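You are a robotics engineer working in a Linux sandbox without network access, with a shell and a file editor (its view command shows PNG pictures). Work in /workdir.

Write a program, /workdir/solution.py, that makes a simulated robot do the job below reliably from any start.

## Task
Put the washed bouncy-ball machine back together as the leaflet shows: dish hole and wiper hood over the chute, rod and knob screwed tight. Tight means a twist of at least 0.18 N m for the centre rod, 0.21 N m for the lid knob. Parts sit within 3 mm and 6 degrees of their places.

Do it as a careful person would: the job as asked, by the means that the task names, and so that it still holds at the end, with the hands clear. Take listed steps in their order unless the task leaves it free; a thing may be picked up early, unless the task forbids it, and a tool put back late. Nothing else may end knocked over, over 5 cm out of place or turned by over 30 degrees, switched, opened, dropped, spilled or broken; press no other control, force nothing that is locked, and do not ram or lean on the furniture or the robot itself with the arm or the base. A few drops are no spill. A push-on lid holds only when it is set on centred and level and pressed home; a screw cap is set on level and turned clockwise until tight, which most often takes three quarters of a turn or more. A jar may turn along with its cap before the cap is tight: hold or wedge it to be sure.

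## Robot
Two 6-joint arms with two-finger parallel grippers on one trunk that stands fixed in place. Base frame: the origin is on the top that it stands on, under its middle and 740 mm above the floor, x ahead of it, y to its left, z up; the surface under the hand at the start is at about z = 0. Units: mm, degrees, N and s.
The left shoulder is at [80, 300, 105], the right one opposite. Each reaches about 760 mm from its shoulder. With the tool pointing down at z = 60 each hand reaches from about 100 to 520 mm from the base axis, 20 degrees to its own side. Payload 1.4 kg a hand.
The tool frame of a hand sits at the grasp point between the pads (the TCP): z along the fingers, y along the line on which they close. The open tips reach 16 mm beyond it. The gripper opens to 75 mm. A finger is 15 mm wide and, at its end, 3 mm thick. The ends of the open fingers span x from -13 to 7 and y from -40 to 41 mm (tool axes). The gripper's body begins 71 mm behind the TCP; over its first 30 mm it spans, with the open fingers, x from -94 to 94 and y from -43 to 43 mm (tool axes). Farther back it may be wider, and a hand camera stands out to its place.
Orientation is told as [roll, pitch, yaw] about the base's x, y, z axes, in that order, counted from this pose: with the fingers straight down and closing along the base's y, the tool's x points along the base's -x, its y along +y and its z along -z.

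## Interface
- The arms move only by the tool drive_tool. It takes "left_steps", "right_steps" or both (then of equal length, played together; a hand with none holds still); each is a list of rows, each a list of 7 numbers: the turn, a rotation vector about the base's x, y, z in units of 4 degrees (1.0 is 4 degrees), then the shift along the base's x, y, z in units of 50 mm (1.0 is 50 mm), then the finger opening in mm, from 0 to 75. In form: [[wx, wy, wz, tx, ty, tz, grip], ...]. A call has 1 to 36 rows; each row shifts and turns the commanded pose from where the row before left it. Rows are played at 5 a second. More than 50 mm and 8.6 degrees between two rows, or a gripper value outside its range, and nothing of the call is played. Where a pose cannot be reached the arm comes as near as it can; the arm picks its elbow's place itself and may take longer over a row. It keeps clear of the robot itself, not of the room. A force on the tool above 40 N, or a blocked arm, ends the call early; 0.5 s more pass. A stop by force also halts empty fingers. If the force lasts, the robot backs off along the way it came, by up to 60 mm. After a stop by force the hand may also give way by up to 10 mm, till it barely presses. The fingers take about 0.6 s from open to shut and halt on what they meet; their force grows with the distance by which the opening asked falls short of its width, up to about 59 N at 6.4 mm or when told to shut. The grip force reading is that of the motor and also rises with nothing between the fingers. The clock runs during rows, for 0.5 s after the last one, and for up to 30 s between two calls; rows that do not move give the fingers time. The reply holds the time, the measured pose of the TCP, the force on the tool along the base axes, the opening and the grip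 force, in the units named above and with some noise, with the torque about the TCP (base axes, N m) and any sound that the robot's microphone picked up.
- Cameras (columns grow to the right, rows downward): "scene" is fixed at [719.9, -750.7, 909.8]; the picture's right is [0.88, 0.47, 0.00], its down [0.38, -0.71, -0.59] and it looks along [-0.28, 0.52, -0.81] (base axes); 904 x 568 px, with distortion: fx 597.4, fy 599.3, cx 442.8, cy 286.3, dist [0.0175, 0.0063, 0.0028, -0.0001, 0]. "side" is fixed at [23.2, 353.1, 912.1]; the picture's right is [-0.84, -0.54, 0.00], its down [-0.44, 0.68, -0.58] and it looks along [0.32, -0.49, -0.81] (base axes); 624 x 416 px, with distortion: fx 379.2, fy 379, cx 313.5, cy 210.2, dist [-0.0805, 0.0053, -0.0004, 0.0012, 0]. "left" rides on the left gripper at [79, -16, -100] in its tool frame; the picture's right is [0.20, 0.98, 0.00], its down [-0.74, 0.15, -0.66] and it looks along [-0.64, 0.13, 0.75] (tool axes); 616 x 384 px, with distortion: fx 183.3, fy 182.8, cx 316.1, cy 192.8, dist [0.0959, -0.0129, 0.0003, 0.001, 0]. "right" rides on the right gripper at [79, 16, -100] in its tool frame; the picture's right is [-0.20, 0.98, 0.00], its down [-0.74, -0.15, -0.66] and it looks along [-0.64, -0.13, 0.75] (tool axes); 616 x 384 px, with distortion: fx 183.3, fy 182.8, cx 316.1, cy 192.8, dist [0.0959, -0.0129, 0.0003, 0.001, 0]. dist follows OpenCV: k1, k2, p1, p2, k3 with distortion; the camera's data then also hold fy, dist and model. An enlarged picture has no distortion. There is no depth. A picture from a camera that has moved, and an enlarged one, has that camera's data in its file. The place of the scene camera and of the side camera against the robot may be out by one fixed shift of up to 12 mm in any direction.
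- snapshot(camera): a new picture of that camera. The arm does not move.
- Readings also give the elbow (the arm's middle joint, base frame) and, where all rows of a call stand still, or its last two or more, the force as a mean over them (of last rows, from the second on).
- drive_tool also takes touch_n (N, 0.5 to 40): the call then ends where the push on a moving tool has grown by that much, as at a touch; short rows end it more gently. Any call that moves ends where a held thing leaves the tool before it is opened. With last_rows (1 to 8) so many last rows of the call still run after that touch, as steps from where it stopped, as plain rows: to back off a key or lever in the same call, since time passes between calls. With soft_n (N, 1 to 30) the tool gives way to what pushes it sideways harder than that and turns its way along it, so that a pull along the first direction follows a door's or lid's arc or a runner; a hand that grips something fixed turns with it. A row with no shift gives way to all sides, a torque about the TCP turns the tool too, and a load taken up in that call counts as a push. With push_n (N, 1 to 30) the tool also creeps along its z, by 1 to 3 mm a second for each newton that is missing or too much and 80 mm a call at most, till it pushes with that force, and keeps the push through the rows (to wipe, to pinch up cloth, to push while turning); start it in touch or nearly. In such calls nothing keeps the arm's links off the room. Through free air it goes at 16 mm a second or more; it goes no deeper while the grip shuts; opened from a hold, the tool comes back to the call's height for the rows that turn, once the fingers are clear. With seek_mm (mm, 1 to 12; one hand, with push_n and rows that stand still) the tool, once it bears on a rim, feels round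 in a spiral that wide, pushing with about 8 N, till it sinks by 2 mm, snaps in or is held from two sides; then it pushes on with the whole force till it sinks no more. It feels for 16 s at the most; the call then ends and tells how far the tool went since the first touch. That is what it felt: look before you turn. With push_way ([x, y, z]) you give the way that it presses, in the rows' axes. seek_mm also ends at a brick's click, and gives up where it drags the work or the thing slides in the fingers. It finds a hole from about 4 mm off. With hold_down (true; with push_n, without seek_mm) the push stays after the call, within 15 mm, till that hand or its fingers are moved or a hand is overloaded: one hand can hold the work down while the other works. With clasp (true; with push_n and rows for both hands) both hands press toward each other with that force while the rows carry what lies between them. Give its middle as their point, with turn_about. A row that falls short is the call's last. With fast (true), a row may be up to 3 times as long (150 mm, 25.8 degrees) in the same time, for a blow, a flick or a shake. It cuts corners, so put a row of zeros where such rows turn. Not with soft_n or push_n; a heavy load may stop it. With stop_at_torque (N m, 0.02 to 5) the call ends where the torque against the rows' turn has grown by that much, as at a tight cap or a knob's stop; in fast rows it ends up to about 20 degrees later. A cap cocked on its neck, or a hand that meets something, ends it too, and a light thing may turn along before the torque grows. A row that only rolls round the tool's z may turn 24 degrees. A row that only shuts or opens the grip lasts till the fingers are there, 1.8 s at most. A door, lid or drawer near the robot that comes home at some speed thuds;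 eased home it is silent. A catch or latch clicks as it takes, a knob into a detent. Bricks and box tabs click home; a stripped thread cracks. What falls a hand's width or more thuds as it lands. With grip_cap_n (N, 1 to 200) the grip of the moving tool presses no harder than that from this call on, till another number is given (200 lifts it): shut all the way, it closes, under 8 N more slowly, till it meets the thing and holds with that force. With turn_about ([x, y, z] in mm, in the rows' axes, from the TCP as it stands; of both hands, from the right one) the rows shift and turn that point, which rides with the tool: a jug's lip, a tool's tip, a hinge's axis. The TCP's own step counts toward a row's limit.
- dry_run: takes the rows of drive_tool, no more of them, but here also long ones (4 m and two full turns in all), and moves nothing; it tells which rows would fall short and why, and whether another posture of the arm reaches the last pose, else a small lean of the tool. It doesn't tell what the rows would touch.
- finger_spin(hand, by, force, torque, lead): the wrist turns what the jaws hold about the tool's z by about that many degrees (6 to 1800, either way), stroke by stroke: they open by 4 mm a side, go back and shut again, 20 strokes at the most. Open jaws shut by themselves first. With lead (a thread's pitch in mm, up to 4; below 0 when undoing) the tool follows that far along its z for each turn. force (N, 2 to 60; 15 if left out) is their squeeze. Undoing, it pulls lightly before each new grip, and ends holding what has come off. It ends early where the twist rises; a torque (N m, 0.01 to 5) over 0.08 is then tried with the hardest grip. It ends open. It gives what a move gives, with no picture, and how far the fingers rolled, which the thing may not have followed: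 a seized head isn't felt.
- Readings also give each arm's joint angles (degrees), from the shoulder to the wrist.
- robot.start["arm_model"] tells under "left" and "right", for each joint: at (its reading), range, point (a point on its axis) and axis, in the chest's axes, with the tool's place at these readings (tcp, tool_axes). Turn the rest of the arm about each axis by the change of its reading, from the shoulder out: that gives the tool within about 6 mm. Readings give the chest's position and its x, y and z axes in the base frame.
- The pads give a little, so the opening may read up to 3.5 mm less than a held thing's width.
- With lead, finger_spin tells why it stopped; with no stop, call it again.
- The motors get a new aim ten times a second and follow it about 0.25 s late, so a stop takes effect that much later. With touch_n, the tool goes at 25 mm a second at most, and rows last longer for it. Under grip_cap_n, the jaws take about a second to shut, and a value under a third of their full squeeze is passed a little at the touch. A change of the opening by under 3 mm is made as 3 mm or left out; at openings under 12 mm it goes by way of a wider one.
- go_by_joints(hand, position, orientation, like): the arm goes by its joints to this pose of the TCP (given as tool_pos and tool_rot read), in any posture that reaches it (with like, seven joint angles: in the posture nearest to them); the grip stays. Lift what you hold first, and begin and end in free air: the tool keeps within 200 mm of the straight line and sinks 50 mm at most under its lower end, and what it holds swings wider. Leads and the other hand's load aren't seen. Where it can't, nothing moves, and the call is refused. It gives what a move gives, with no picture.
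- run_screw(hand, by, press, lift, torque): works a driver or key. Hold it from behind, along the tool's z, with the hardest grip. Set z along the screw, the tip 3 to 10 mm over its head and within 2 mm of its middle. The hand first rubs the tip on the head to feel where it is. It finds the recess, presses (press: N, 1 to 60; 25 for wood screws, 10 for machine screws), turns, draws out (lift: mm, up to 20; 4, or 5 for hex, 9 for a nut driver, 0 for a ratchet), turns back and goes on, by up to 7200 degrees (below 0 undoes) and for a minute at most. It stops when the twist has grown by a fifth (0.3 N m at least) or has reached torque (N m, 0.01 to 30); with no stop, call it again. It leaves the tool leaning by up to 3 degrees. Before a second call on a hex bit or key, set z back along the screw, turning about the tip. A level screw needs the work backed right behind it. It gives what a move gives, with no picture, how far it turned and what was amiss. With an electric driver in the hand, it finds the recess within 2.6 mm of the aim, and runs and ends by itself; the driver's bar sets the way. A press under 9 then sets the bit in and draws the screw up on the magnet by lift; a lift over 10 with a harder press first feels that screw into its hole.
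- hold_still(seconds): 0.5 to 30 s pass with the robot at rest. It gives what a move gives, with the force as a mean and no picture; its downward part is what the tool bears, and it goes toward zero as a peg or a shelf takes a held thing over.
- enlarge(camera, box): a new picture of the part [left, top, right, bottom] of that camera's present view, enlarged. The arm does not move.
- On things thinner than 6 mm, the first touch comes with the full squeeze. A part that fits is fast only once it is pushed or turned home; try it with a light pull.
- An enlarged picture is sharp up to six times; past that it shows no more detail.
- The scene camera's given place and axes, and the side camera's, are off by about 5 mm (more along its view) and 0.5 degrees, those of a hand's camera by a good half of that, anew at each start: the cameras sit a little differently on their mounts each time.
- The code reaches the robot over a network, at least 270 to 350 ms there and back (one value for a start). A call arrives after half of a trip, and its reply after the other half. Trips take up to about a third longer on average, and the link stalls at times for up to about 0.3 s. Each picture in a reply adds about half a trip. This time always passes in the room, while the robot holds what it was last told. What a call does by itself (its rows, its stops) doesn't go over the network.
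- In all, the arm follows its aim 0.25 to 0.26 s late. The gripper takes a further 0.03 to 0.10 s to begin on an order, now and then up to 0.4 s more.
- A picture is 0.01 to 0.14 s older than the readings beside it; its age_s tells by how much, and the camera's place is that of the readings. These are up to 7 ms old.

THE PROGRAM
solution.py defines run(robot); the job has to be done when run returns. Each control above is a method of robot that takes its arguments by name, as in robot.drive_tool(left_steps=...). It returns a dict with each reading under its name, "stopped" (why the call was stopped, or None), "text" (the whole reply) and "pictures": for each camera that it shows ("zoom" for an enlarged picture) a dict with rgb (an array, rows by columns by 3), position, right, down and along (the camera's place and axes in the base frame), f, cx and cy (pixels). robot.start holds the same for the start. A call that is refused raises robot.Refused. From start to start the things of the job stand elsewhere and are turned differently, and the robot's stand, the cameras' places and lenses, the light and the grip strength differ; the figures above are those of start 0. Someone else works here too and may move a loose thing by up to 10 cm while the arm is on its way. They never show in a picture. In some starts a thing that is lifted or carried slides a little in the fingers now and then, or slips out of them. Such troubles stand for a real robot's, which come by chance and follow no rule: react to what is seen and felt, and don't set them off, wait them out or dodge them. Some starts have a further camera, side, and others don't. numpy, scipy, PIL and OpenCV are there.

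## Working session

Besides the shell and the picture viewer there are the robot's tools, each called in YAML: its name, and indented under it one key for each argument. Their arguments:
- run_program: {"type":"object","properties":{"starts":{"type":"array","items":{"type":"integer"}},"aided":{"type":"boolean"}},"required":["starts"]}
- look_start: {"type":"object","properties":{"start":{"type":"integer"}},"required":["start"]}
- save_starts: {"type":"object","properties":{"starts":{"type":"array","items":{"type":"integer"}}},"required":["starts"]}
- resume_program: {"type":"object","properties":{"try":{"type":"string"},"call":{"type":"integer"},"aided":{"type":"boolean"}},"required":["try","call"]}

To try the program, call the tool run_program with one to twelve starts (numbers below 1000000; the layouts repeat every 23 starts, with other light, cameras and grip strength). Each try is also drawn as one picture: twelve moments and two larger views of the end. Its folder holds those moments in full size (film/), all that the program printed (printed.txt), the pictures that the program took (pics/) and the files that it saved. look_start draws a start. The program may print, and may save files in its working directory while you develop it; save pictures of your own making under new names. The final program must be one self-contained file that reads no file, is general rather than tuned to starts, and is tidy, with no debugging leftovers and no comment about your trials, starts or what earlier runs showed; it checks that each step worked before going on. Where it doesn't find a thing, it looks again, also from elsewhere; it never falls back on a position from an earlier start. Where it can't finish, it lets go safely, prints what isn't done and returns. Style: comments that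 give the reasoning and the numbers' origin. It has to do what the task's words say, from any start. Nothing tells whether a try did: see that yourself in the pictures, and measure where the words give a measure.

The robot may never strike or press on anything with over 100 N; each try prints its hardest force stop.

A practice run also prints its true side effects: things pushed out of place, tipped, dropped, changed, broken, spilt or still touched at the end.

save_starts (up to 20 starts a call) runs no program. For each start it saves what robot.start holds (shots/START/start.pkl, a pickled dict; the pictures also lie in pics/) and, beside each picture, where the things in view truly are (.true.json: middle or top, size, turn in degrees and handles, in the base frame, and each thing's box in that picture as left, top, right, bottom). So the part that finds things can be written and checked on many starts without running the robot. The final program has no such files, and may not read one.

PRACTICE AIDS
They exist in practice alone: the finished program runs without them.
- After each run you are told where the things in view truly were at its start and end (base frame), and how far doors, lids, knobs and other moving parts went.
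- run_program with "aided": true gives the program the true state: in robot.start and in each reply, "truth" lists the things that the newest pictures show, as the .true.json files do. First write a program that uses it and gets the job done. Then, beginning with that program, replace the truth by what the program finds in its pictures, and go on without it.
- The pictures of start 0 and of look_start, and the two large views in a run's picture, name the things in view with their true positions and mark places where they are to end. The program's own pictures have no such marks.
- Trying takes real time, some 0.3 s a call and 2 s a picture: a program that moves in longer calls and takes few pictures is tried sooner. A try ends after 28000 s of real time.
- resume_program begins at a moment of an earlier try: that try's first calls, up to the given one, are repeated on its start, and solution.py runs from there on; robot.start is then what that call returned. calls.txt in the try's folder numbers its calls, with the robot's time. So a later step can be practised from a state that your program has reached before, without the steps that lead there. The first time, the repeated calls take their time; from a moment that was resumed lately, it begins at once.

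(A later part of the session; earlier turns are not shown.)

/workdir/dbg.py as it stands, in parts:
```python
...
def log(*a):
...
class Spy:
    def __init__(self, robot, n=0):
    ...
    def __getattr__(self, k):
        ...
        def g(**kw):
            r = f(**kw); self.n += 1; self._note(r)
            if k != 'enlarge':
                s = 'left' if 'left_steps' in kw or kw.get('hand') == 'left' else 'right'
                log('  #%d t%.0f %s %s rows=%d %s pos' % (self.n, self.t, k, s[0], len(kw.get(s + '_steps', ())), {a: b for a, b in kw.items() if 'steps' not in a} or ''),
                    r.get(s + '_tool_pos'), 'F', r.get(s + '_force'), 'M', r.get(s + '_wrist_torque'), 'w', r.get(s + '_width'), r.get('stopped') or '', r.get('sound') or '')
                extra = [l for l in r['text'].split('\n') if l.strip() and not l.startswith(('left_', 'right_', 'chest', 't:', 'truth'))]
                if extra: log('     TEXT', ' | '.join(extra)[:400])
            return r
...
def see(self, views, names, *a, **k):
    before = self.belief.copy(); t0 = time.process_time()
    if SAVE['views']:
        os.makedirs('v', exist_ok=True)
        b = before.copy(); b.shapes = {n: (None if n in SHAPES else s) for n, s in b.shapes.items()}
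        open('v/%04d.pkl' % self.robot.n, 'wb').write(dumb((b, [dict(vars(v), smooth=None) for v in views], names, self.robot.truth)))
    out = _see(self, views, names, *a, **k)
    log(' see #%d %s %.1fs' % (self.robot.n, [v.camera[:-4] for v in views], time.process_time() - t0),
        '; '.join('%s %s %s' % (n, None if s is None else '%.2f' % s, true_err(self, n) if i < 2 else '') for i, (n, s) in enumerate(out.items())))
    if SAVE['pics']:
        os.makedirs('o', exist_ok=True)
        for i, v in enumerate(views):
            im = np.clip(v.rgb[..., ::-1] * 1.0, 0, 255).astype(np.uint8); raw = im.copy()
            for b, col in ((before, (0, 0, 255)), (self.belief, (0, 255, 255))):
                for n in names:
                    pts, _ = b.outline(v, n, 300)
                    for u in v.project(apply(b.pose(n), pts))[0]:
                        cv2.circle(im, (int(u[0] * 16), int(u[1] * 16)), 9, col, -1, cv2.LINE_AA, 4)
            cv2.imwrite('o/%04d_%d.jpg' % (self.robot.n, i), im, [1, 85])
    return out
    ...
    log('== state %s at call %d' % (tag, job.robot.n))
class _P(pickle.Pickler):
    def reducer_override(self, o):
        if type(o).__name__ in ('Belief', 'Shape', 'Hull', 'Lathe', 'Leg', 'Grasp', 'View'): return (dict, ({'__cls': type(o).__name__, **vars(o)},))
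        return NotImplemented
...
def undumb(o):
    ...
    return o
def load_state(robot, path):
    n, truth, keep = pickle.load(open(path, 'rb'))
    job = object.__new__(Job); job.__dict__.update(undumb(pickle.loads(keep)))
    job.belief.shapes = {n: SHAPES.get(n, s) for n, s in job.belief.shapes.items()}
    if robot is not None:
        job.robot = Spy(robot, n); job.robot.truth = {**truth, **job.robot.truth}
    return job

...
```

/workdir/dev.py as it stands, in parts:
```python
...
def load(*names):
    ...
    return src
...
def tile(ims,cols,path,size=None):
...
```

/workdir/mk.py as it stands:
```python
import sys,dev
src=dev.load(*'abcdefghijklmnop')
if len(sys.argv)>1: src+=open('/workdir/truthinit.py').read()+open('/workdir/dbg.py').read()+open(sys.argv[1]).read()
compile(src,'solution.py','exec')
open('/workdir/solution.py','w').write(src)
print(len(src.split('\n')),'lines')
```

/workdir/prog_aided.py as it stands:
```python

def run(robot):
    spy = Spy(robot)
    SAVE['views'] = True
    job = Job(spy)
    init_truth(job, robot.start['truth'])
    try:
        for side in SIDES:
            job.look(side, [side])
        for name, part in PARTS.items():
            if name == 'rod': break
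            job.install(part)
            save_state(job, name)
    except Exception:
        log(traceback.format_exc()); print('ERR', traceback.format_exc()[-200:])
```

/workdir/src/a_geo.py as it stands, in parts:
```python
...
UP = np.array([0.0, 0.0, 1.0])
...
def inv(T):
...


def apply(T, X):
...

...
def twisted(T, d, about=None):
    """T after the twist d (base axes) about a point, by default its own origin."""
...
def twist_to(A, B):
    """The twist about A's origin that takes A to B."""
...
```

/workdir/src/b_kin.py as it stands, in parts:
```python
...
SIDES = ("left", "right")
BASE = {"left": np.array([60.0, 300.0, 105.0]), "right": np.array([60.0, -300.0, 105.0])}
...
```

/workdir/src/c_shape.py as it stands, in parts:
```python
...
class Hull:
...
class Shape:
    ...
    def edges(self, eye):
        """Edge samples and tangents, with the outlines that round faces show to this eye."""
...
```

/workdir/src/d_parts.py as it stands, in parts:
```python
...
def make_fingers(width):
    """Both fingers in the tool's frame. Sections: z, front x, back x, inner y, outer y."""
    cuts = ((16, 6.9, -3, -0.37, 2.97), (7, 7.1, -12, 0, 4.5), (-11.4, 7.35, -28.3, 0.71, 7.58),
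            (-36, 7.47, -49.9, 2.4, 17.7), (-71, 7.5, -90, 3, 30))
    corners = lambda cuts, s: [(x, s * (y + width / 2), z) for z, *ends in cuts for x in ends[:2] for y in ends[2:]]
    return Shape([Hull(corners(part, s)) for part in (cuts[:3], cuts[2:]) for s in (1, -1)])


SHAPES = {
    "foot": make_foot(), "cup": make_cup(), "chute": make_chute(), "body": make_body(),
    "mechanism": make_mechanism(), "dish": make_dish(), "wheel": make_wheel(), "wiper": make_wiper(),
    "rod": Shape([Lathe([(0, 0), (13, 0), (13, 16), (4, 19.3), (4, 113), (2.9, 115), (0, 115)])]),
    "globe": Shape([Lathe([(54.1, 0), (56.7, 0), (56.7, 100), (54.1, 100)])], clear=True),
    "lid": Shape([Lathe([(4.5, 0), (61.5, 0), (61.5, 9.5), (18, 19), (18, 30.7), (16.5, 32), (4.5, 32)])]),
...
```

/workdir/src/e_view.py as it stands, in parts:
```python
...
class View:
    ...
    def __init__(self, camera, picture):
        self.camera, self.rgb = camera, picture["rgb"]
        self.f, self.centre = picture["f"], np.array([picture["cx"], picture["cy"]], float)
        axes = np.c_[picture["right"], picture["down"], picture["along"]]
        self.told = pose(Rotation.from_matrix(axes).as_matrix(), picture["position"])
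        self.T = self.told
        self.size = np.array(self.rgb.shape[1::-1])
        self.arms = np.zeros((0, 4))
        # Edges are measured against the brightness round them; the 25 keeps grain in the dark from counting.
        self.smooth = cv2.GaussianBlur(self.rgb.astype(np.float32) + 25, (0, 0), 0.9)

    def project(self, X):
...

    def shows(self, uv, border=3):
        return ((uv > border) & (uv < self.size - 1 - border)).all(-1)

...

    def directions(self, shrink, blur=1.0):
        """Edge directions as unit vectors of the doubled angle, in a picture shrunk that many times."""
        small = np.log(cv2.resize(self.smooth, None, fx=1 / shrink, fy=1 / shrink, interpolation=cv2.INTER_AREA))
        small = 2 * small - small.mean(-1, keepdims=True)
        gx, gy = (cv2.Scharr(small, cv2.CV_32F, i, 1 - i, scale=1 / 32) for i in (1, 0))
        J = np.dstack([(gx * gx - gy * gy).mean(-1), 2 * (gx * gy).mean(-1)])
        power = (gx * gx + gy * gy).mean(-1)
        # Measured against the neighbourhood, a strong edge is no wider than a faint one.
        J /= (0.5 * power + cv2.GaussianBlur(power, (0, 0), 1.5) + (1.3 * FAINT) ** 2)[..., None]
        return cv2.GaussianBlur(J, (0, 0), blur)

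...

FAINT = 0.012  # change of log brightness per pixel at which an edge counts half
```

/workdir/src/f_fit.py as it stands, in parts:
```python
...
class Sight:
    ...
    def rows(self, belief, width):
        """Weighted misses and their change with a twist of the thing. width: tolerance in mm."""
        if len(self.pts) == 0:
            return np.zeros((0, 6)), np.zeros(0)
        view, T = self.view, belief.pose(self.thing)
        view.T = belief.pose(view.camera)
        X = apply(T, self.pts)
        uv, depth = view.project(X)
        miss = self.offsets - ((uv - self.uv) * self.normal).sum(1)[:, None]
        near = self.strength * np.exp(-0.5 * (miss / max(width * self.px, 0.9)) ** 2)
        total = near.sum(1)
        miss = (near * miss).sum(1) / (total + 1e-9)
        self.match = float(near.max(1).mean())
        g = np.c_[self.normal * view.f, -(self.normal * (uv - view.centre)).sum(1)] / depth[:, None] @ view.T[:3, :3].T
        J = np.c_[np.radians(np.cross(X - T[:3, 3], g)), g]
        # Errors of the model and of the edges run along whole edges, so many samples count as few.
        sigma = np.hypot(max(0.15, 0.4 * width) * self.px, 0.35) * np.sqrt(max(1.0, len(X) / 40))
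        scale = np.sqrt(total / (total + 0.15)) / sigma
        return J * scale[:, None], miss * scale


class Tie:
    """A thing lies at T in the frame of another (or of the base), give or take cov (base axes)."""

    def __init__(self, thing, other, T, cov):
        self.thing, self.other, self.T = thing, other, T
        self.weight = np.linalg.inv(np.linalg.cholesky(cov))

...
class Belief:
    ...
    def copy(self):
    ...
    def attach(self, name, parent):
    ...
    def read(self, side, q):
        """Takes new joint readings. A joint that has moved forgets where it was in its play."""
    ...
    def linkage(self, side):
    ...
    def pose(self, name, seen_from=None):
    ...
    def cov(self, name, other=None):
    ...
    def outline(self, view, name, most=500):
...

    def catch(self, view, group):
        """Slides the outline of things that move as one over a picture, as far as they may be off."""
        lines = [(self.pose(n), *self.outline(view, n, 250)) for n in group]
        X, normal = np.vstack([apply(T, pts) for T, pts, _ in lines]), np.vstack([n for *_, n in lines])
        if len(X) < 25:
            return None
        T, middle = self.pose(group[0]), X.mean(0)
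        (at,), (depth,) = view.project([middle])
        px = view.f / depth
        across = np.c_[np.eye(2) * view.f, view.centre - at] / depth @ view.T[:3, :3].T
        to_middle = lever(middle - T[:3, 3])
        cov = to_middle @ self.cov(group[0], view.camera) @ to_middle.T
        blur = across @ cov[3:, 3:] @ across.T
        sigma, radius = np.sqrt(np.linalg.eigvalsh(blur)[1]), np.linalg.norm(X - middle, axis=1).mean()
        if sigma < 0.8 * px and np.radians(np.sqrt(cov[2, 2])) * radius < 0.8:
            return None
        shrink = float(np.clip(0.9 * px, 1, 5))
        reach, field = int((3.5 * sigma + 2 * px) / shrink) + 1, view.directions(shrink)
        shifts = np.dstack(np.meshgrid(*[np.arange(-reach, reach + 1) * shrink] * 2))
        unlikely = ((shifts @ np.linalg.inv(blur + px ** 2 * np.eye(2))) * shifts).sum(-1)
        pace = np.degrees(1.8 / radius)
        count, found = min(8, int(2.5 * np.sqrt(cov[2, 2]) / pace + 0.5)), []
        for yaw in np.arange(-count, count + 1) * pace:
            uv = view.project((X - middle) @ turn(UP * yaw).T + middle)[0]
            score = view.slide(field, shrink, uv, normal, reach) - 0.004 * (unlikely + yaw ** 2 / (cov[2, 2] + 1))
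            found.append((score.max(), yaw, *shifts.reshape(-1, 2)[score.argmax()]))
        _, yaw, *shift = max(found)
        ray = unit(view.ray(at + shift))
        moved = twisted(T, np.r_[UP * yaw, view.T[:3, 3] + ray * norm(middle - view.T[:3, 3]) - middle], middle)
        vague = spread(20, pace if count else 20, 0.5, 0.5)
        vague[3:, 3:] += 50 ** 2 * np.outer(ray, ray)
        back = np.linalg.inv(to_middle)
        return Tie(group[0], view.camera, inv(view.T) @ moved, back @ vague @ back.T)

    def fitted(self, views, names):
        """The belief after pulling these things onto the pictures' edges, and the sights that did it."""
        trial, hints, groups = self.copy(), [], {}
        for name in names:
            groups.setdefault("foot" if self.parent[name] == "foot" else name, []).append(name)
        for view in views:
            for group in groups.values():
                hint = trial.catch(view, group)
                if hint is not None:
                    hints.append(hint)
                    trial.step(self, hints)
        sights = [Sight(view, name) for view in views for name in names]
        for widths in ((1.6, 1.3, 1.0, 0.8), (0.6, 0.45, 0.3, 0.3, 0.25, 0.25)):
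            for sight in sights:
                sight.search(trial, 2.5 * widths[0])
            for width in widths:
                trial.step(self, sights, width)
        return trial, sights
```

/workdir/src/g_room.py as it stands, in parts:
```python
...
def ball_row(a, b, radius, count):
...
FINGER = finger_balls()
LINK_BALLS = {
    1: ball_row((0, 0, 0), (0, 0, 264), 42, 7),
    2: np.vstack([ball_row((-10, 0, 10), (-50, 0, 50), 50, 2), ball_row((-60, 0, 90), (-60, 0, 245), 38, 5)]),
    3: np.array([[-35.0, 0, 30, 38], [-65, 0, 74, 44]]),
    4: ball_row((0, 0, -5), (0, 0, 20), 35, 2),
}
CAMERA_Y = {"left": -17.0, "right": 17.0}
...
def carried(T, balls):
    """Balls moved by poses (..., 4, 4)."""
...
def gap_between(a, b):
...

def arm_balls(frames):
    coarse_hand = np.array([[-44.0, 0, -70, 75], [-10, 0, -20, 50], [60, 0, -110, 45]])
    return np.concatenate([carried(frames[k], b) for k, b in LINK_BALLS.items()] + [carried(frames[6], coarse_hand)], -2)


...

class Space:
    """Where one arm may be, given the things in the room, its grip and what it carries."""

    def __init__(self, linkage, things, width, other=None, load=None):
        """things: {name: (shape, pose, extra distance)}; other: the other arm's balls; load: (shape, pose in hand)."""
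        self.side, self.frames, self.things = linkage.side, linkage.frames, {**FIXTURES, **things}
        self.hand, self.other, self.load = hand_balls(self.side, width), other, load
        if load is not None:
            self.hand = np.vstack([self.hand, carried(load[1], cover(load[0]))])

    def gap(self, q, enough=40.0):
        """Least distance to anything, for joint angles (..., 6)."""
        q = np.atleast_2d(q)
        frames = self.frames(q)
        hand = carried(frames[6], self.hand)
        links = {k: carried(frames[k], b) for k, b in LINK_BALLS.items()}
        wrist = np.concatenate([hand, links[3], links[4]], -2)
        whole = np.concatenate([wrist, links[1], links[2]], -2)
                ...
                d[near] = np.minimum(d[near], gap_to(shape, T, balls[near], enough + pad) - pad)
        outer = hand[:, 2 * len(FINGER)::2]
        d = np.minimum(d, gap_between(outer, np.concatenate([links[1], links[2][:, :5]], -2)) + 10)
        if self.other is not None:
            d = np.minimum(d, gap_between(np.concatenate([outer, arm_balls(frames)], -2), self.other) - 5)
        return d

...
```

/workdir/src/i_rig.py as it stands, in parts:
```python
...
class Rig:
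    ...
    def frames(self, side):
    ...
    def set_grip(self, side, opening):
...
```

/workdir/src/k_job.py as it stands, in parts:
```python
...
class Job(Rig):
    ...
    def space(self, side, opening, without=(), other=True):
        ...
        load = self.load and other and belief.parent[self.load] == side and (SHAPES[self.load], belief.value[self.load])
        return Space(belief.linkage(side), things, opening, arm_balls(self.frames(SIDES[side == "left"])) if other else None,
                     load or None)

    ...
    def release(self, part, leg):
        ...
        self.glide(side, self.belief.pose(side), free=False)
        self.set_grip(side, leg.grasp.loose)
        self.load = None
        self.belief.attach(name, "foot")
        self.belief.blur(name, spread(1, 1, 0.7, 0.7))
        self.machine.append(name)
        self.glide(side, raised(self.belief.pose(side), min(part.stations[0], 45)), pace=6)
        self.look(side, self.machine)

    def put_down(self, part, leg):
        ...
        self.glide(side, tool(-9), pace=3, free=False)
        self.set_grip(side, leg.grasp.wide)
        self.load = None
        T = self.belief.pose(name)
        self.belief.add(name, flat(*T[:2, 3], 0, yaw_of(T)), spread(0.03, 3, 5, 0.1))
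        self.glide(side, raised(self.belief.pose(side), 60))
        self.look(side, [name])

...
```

```bash
cd /workdir; python3 - <<'EOF'
def sub(f,a,b,n=1):
    s=open(f).read(); assert a in s,(f,a); open(f,'w').write(s.replace(a,b) if n==0 else s.replace(a,b,n))
# --- room
sub('src/g_room.py','''def arm_balls(frames):
    coarse_hand = np.array([[-44.0, 0, -70, 75], [-10, 0, -20, 50], [60, 0, -110, 45]])
    return np.concatenate([carried(frames[k], b) for k, b in LINK_BALLS.items()] + [carried(frames[6], coarse_hand)], -2)
''','''def wide_hand(side):
    """The hand as the robot's own check against itself takes it, mapped out with dry runs."""
    return np.array([[80, CAMERA_Y[side], -120, 20], [-53, 0, -97, 78]]
                    + [b for s in (1, -1) for b in ([-3, 41 * s, -11, 16], [-10, 32 * s, -68, 36])], float)


def arm_balls(side, frames):
    return np.concatenate([carried(frames[k], b) for k, b in {**LINK_BALLS, 6: wide_hand(side)}.items()], -2)
''')
sub('src/g_room.py','''        outer = hand[:, 2 * len(FINGER)::2]
        d = np.minimum(d, gap_between(outer, np.concatenate([links[1], links[2][:, :5]], -2)) + 10)
        if self.other is not None:
            d = np.minimum(d, gap_between(np.concatenate([outer, arm_balls(frames)], -2), self.other) - 5)
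''','''        wide = carried(frames[6], wide_hand(self.side))
        d = np.minimum(d, np.minimum(gap_between(wide, links[1]), gap_between(wide, TRUNK)) - 3)
        if self.other is not None:
            outer = np.concatenate([hand[:, 2 * len(FINGER)::2], arm_balls(self.side, frames)], -2)
            d = np.minimum(d, gap_between(outer, self.other) - 5)
''')
sub('src/g_room.py','''

class Space:''','''TRUNK = np.vstack([ball_row((-21, 0, 0), (-21, 0, 600), 15, 20)] + [ball_row(b * [1, 1, 0], b + 4 * UP, 57, 4) for b in BASE.values()])


class Space:''')
sub('src/g_room.py','ball_row((0, 0, 0), (0, 0, 264), 42, 7)','ball_row((0, 0, 0), (0, 0, 264), 43, 9)')
sub('src/k_job.py','''        return Space(belief.linkage(side), things, opening, arm_balls(self.frames(SIDES[side == "left"])) if other else None,
                     load or None)''','''        mate = SIDES[side == "left"]
        return Space(belief.linkage(side), things, opening, arm_balls(mate, self.frames(mate)) if other else None, load or None)''')
# --- fingers
sub('src/d_parts.py','''    return Shape([Hull(corners(part, s)) for part in (cuts[:3], cuts[2:]) for s in (1, -1)])''',
'''    shape = Shape([Hull(corners(part, s)) for part in (cuts[:3], cuts[2:]) for s in (1, -1)])
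    exact = shape.pts[:, 2] > -34  # farther back the outline is only good enough to tell what it hides
    shape.pts, shape.tan = shape.pts[exact], shape.tan[exact]
    return shape''')
# --- catch
s=open('src/f_fit.py').read()
a=s.index('    def catch(self'); b=s.index('    def fitted(self')
s=s[:a]+'''    def catch(self, view, group):
        """Searches a picture for things that move as one, as far as they may be off: many poses are
        drawn by chance, and the best are varied while the picture's edges are made sharper."""
        lines = [(self.pose(n), *self.outline(view, n, 150)) for n in group]
        X, normal = np.vstack([apply(T, pts) for T, pts, _ in lines]), np.vstack([n for *_, n in lines])
        if len(X) < 20:
            return None
        X, normal = X[::len(X) // 200 + 1], normal[::len(X) // 200 + 1]
        T = self.pose(group[0])
        px = view.f / np.median(view.project(X)[1])
        J = view.rates(X, normal, T[:3, 3]) / (px * np.sqrt(len(X)))
        # The doubt is split into independent ways to move, each with the mm by which it shifts the edges.
        root = np.linalg.cholesky(self.cov(group[0], view.camera) + 1e-6 * np.eye(6))
        _, shift, ways = np.linalg.svd(J @ root, full_matrices=False)
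        if shift[0] < 0.6:
            return None
        ways = ways @ root.T
        rng = np.random.default_rng(0)
        x = 1.5 * rng.normal(size=(int(np.clip(4 * np.prod(1 + 2.5 * shift), 600, 20000)), 6)) * (shift > 0.3)
        for blur in (2.0, 1.4, 1.0, 0.7, 0.5):
            moves = x @ ways
            points = X + moves[:, None, 3:] + np.cross(np.radians(moves[:, None, :3]), X - T[:3, 3])
            score = view.agreement(points, normal, blur * px)
            x = x[np.argsort(0.006 * score.max() * (x * x).sum(1) - score)[:30]]
            best = x[0]
            x = np.vstack([x, np.repeat(x, 25, 0) + rng.normal(size=(750, 6)) * np.minimum(0.5, 0.4 * blur / shift)])
        return Tie(group[0], view.camera, inv(view.T) @ twisted(T, best @ ways), weight=J / 0.5)

'''+s[b:]
s=s.replace('''    def __init__(self, thing, other, T, cov):
        self.thing, self.other, self.T = thing, other, T
        self.weight = np.linalg.inv(np.linalg.cholesky(cov))''','''    def __init__(self, thing, other, T, cov=None, weight=None):
        self.thing, self.other, self.T = thing, other, T
        self.weight = np.linalg.inv(np.linalg.cholesky(cov)) if weight is None else weight''')
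s=s.replace('''        uv, depth = view.project(X)
        miss = self.offsets - ((uv - self.uv) * self.normal).sum(1)[:, None]''','''        miss = self.offsets - ((view.project(X)[0] - self.uv) * self.normal).sum(1)[:, None]''')
s=s.replace('''        g = np.c_[self.normal * view.f, -(self.normal * (uv - view.centre)).sum(1)] / depth[:, None] @ view.T[:3, :3].T
        J = np.c_[np.radians(np.cross(X - T[:3, 3], g)), g]
''','''        J = view.rates(X, self.normal, T[:3, 3])
''')
open('src/f_fit.py','w').write(s)
s=open('src/e_view.py').read()
a=s.index('    def directions(self'); b=s.index('FAINT = 0.012')
s=s[:a]+'''    def directions(self, shrink):
        """Edge directions as unit vectors of the doubled angle, in a picture shrunk that many times."""
        if shrink not in self.fields:
            small = np.log(cv2.resize(self.smooth, None, fx=1 / shrink, fy=1 / shrink, interpolation=cv2.INTER_AREA))
            small = 2 * small - small.mean(-1, keepdims=True)
            gx, gy = (cv2.Scharr(small, cv2.CV_32F, i, 1 - i, scale=1 / 32) for i in (1, 0))
            J = np.dstack([(gx * gx - gy * gy).mean(-1), 2 * (gx * gy).mean(-1)])
            power = (gx * gx + gy * gy).mean(-1)
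            # Measured against the neighbourhood, a strong edge is no wider than a faint one.
            self.fields[shrink] = J / (0.5 * power + cv2.GaussianBlur(power, (0, 0), 1.5) + (1.3 * FAINT) ** 2)[..., None]
        return self.fields[shrink]

    def agreement(self, X, normal, blur):
        """How well sets of points (..., n, 3) lie on edges with these normals, give or take blur pixels."""
        shrink = int(np.clip(blur / 2, 1, 4))
        blur = max(blur / shrink, 0.7)
        field = cv2.GaussianBlur(self.directions(shrink), (0, 0), blur) * np.hypot(1, blur)
        uv = ((self.project(X)[0] + 0.5) / shrink - 0.5).astype(np.float32)
        doubled = np.stack([normal[..., 0] ** 2 - normal[..., 1] ** 2, 2 * normal[..., 0] * normal[..., 1]], -1)
        return np.maximum((cv2.remap(field, uv, None, cv2.INTER_LINEAR) * doubled).sum(-1), -0.1).mean(-1)


'''+s[b:]
s=s.replace('''        self.arms = np.zeros((0, 4))
''','''        self.arms, self.fields = np.zeros((0, 4)), {}
''')
s=s.replace('''    def shows(self, uv''','''    def rates(self, X, normal, about):
        """How many pixels points move along their normals with a twist about a point."""
        uv, depth = self.project(X)
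        g = np.c_[normal * self.f, -(normal * (uv - self.centre)).sum(1)] / depth[:, None] @ self.T[:3, :3].T
        return np.c_[np.radians(np.cross(X - about, g)), g]

    def shows(self, uv''')
open('src/e_view.py','w').write(s)
sub('src/k_job.py','''        self.set_grip(side, leg.grasp.loose)
        self.load = None
        self.belief.attach(name, "foot")
''','''        self.belief.attach(name, "foot")
        self.set_grip(side, leg.grasp.loose)
        self.load = None
''')
sub('src/k_job.py','''        self.set_grip(side, leg.grasp.wide)
        self.load = None
        T = self.belief.pose(name)
''','''        T = self.belief.pose(name)
        self.set_grip(side, leg.grasp.wide)
        self.load = None
''')
sub('dbg.py',"dict(vars(v), smooth=None)","dict(vars(v), smooth=None, fields={})")
sub('dbg.py',"not l.startswith(('left_', 'right_', 'chest', 't:', 'truth'))","not l.startswith(('left_', 'right_', 'chest', 't:', 'truth')) and 'joints allow' not in l and 'every row is in' not in l")
EOF
cat > replay.py <<'EOF'
"""Offline: redo saved `see` calls.  from replay import *"""
import dev,pickle,glob,time,os,sys
exec(dev.load(*'abcdefghijklmnop')); exec(open('/workdir/truthinit.py').read())
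_s=open('/workdir/dbg.py').read(); exec(_s[_s.index('class _P('):_s.index('def load_state')])
np.set_printoptions(precision=2,suppress=True,linewidth=200)
def load_see(path):
    b,views,names,truth=undumb(pickle.load(open(path,'rb')))
    b.shapes={n:SHAPES.get(n,s) for n,s in b.shapes.items()}
    for s in SIDES:
        w=b.shapes[s].high[1]*2-60; b.shapes[s]=make_fingers(round(w))
    out=[]
    for d in views:
        v=object.__new__(View); v.__dict__.update(d); v.fields={}
        v.smooth=cv2.GaussianBlur(v.rgb.astype(np.float32)+25,(0,0),0.9); out.append(v)
    return b,out,names,truth
def overlay(v,beliefs,names):
    im=v.rgb[...,::-1].copy()
    for b,col in zip(beliefs,((0,0,255),(0,255,255),(255,255,0))):
        for n in names:
            pts,_=b.outline(v,n,300)
            for u in v.project(apply(b.pose(n),pts))[0]: cv2.circle(im,(int(u[0]*16),int(u[1]*16)),9,col,-1,cv2.LINE_AA,4)
    return im
EOF
cat > /tmp/t.py <<'EOF'
from replay import *
for f in ['011_start11/v/0001','011_start11/v/0002','011_start11/v/0017','011_start11/v/0019','011_start11/v/0021','011_start5/v/0005','011_start5/v/0017','011_start5/v/0030','011_start5/v/0041','011_start5/v/0087','011_start5/v/0099']:
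    b,views,names,truth=load_see('runs/'+f+'.pkl'); t=time.time()
    tr,sights=b.fitted(views,names)
    print(f,round(time.time()-t,2),[(s.thing,len(s.pts),round(s.match,2)) for s in sights], twist_to(b.value[views[0].camera],tr.value[views[0].camera]))
EOF
python3 - < /tmp/t.py
```

```text
011_start11/v/0001 0.19 [('left', 294, 0.77)] [-0.04  0.28  0.04 -4.83  4.27  5.37]
011_start11/v/0002 0.12 [('right', 294, 0.7)] [ 0.14  0.27  0.06 -4.93  3.93  4.61]
011_start11/v/0017 0.57 [('cup', 254, 0.97), ('foot', 381, 0.8)] [ 0.14 -0.25  0.02 -1.14  0.33  0.28]
011_start11/v/0019 0.37 [('cup', 220, 0.9), ('foot', 365, 0.76)] [ 0.14 -0.27  0.02 -1.14  0.31  0.29]
011_start11/v/0021 0.39 [('cup', 231, 0.86), ('foot', 371, 0.75)] [ 0.1  -0.23  0.02 -1.2   0.25  0.2 ]
011_start5/v/0005 0.43 [('cup', 340, 0.97)] [-0.01 -0.01 -0.    0.17  0.69  0.46]
011_start5/v/0017 0.4 [('cup', 219, 0.96), ('foot', 371, 0.74)] [ 0.07 -0.09  0.    0.07  0.28  0.03]
011_start5/v/0030 0.59 [('chute', 369, 0.81)] [ 0.    0.01 -0.02 -0.21 -0.13 -0.12]
011_start5/v/0041 0.3 [('chute', 265, 0.82), ('foot', 423, 0.66), ('cup', 49, 0.81)] [ 0.09  0.02 -0.03 -0.1   0.18  0.07]
011_start5/v/0087 0.13 [('mechanism', 463, 0.71)] [ 0.07 -0.   -0.01  1.26  0.18 -0.35]
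011_start5/v/0099 0.27 [('mechanism', 364, 0.72), ('foot', 199, 0.62), ('cup', 66, 0.9), ('chute', 205, 0.76), ('body', 467, 0.29)] [-0.02  0.02  0.   -0.17 -0.07  0.1 ]
```

```bash
cd /workdir; cat > /tmp/t.py <<'EOF'
from replay import *
ims=[]
for f in ['011_start11/v/0001','011_start11/v/0002','011_start5/v/0001','011_start5/v/0002']:
    b,views,names,truth=load_see('runs/'+f+'.pkl'); t=time.time()
    tr,sights=b.fitted(views,names); c=views[0].camera
    print(f,round(time.time()-t,2),[(s.thing,len(s.pts),round(s.match,2)) for s in sights], twist_to(b.value[c],tr.value[c]), np.sqrt(np.diag(tr.P[tr.at[c],tr.at[c]])))
    ims.append(overlay(views[0],[b,tr],names))
dev.tile(ims,2,'view/a.png')
EOF
python3 - < /tmp/t.py
```

```text
011_start11/v/0001 0.14 [('left', 294, 0.77)] [-0.04  0.28  0.04 -4.83  4.27  5.37] [0.12 0.16 0.13 0.24 0.33 0.34]
011_start11/v/0002 0.12 [('right', 294, 0.7)] [ 0.14  0.27  0.06 -4.93  3.93  4.61] [0.12 0.16 0.13 0.26 0.34 0.35]
011_start5/v/0001 0.11 [('left', 294, 0.77)] [ 0.03  0.35  0.01 -2.9   0.35  2.32] [0.12 0.16 0.13 0.26 0.33 0.36]
011_start5/v/0002 0.12 [('right', 294, 0.69)] [-0.06  0.4  -0.05  3.14  3.98  0.19] [0.12 0.16 0.14 0.28 0.36 0.38]
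```

View /workdir/view/a.png

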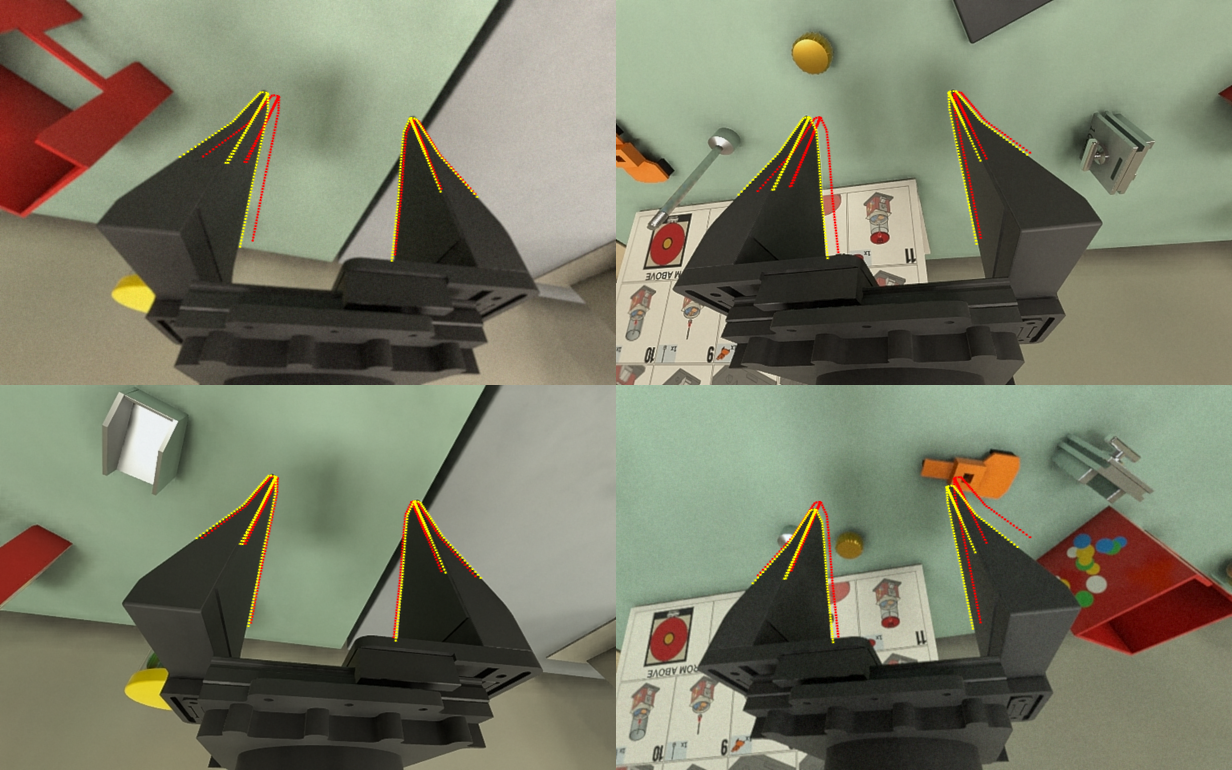

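```bash
cd /workdir; python3 mk.py prog_aided.py; python3 mock.py 1 && tail -2 /tmp/mock/log.txt
```

```text
1497 lines
ERR park
    self.travel(side, q)
    ~~~~~~~~~~~^^^^^^^^^
  File "solution.py", line 1206, in travel
    raise Trouble("no free way for the %s arm" % side)
solution.Trouble: no free way for the left arm

solution.Trouble: no free way for the left arm
```

run_program:
  starts: [5,11,20]
  aided: true

```text
start 5: the program ran to its end; ended at 203 s after 87 calls; force stops 0; side effects: none; picture: runs/014_start5/film.png
truly, at the start (base frame, mm): machine foot middle [298.0, -83.0, 82.0], turned -179.0 degrees; coin cup middle [180.0, -179.0, 18.0], turned -22.0 degrees; ball chute middle [437.0, 145.0, 17.0], turned -107.0 degrees; machine body middle [601.0, -53.0, 50.0], turned -131.0 degrees; coin mechanism middle [449.0, -106.0, 27.0], turned -130.0 degrees; hopper dish middle [182.0, 123.0, 19.0], turned 180.0 degrees; pocket wheel middle [222.0, -358.0, 12.0], turned -154.0 degrees; wiper plate middle [441.0, -219.0, 12.0], turned 159.0 degrees; clear globe middle [333.0, -604.0, 50.0], turned -156.0 degrees; machine lid middle [83.0, -545.0, 16.0], turned 23.0 degrees; centre rod middle [482.0, -415.0, 58.0], turned -52.0 degrees; lid knob middle [505.0, -354.0, 10.0], turned 169.0 degrees; sealed jar of bouncy balls middle [670.0, 180.0, 61.0], turned -90.0 degrees; ball machine leaflet middle [657.0, -487.0, 133.0], turned -91.0 degrees; red tape gun middle [229.0, 654.0, 29.0], turned 10.0 degrees
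truly, at the end (base frame, mm): machine foot middle [374.0, -114.0, 82.0], turned -178.0 degrees; coin cup middle [320.0, -126.0, 30.0], turned -96.0 degrees; ball chute middle [274.0, -45.0, 19.0], turned -154.0 degrees; machine body middle [281.0, -128.0, 65.0], turned -169.0 degrees; coin mechanism middle [464.0, -100.0, 27.0], turned -120.0 degrees; hopper dish middle [182.0, 123.0, 19.0], turned 180.0 degrees; pocket wheel middle [222.0, -358.0, 12.0], turned -154.0 degrees; wiper plate middle [453.0, -217.0, 12.0], turned 142.0 degrees; clear globe middle [333.0, -604.0, 50.0], turned -156.0 degrees; machine lid middle [83.0, -545.0, 16.0], turned 23.0 degrees; centre rod middle [482.0, -415.0, 58.0], turned -52.0 degrees; lid knob middle [505.0, -354.0, 10.0], turned 169.0 degrees
ERR ~~~~~^^^^^^
  File "solution.py", line 1352, in install
    raise Trouble("no grasp reaches both the %s and its seat" % part.name)
<run_path>.Trouble: no grasp reaches both the mechanism and its seat

start 11: the program ran to its end; ended at 406 s after 182 calls; force stops 0; side effects: none; picture: runs/014_start11/film.png
truly, at the start (base frame, mm): machine foot middle [312.0, -179.0, 82.0], turned 20.0 degrees; coin cup middle [139.0, -109.0, 18.0], turned 62.0 degrees; ball chute middle [336.0, 70.0, 17.0], turned 14.0 degrees; machine body middle [490.0, 75.0, 50.0], turned -130.0 degrees; coin mechanism middle [529.0, -101.0, 27.0], turned 2.0 degrees; hopper dish middle [154.0, 110.0, 19.0], turned 61.0 degrees; pocket wheel middle [258.0, -413.0, 12.0], turned -96.0 degrees; wiper plate middle [457.0, -612.0, 12.0], turned 83.0 degrees; clear globe middle [329.0, -643.0, 50.0], turned -6.0 degrees; machine lid middle [147.0, -572.0, 16.0], turned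 88.0 degrees; centre rod middle [461.0, -492.0, 58.0], turned -110.0 degrees; lid knob middle [387.0, -356.0, 10.0], turned -178.0 degrees; sealed jar of bouncy balls middle [670.0, 180.0, 61.0], turned -90.0 degrees; ball machine leaflet middle [657.0, -502.0, 133.0], turned -90.0 degrees; red tape gun middle [229.0, 654.0, 29.0], turned 10.0 degrees
truly, at the end (base frame, mm): machine foot middle [312.0, -179.0, 82.0], turned 20.0 degrees; coin cup middle [300.0, -144.0, 30.0], turned -160.0 degrees; ball chute middle [324.0, -212.0, 32.0], turned 22.0 degrees; machine body middle [310.0, -172.0, 62.0], turned 20.0 degrees; coin mechanism middle [341.0, -173.0, 56.0], turned 93.0 degrees; hopper dish middle [366.0, 3.0, 19.0], turned -14.0 degrees; pocket wheel middle [258.0, -413.0, 12.0], turned -96.0 degrees; wiper plate middle [457.0, -612.0, 12.0], turned 83.0 degrees; clear globe middle [329.0, -643.0, 50.0], turned -6.0 degrees; machine lid middle [147.0, -572.0, 16.0], turned 88.0 degrees; centre rod middle [461.0, -492.0, 58.0], turned -110.0 degrees; lid knob middle [387.0, -356.0, 10.0], turned -178.0 degrees; red tape gun middle [229.0, 654.0, 29.0], turned 10.0 degrees
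ERR ~~~~~~~~~^^^^^^
  File "solution.py", line 1352, in install
    raise Trouble("no grasp reaches both the %s and its seat" % part.name)
<run_path>.Trouble: no grasp reaches both the wheel and its seat

start 20: the program ran to its end; ended at 40 s after 19 calls; force stops 0; side effects: bm cup is still touched; picture: runs/014_start20/film.png
truly, at the start (base frame, mm): machine foot middle [273.0, -102.0, 82.0], turned 83.0 degrees; coin cup middle [426.0, -160.0, 18.0], turned 80.0 degrees; ball chute middle [472.0, -29.0, 17.0], turned 42.0 degrees; machine body middle [403.0, 334.0, 50.0], turned -139.0 degrees; coin mechanism middle [464.0, 150.0, 27.0], turned 140.0 degrees; hopper dish middle [294.0, 113.0, 19.0], turned 74.0 degrees; pocket wheel middle [230.0, -282.0, 12.0], turned -93.0 degrees; wiper plate middle [343.0, -310.0, 12.0], turned -25.0 degrees; clear globe middle [297.0, -513.0, 50.0], turned -102.0 degrees; machine lid middle [84.0, -489.0, 16.0], turned 14.0 degrees; centre rod middle [472.0, -400.0, 58.0], turned -92.0 degrees; lid knob middle [570.0, 41.0, 10.0], turned -163.0 degrees; ball machine leaflet middle [640.0, -332.0, 133.0], turned -93.0 degrees; sealed jar of bouncy balls middle [670.0, 280.0, 61.0], turned -90.0 degrees
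truly, at the end (base frame, mm): machine foot middle [273.0, -102.0, 82.0], turned 83.0 degrees; coin cup middle [424.0, -158.0, 61.0], turned 80.0 degrees; ball chute middle [472.0, -29.0, 17.0], turned 42.0 degrees; machine body middle [403.0, 334.0, 50.0], turned -139.0 degrees; coin mechanism middle [464.0, 150.0, 27.0], turned 140.0 degrees; hopper dish middle [294.0, 113.0, 19.0], turned 74.0 degrees; pocket wheel middle [230.0, -282.0, 12.0], turned -93.0 degrees; wiper plate middle [343.0, -310.0, 12.0], turned -25.0 degrees; clear globe middle [297.0, -513.0, 50.0], turned -102.0 degrees; machine lid middle [84.0, -489.0, 16.0], turned 14.0 degrees; centre rod middle [472.0, -400.0, 58.0], turned -92.0 degrees; lid knob middle [570.0, 41.0, 10.0], turned -163.0 degrees; ball machine leaflet middle [640.0, -332.0, 133.0], turned -93.0 degrees
ERR to
    self.travel(side, q)
    ~~~~~~~~~~~^^^^^^^^^
  File "solution.py", line 1206, in travel
    raise Trouble("no free way for the %s arm" % side)
<run_path>.Trouble: no free way for the left arm
```

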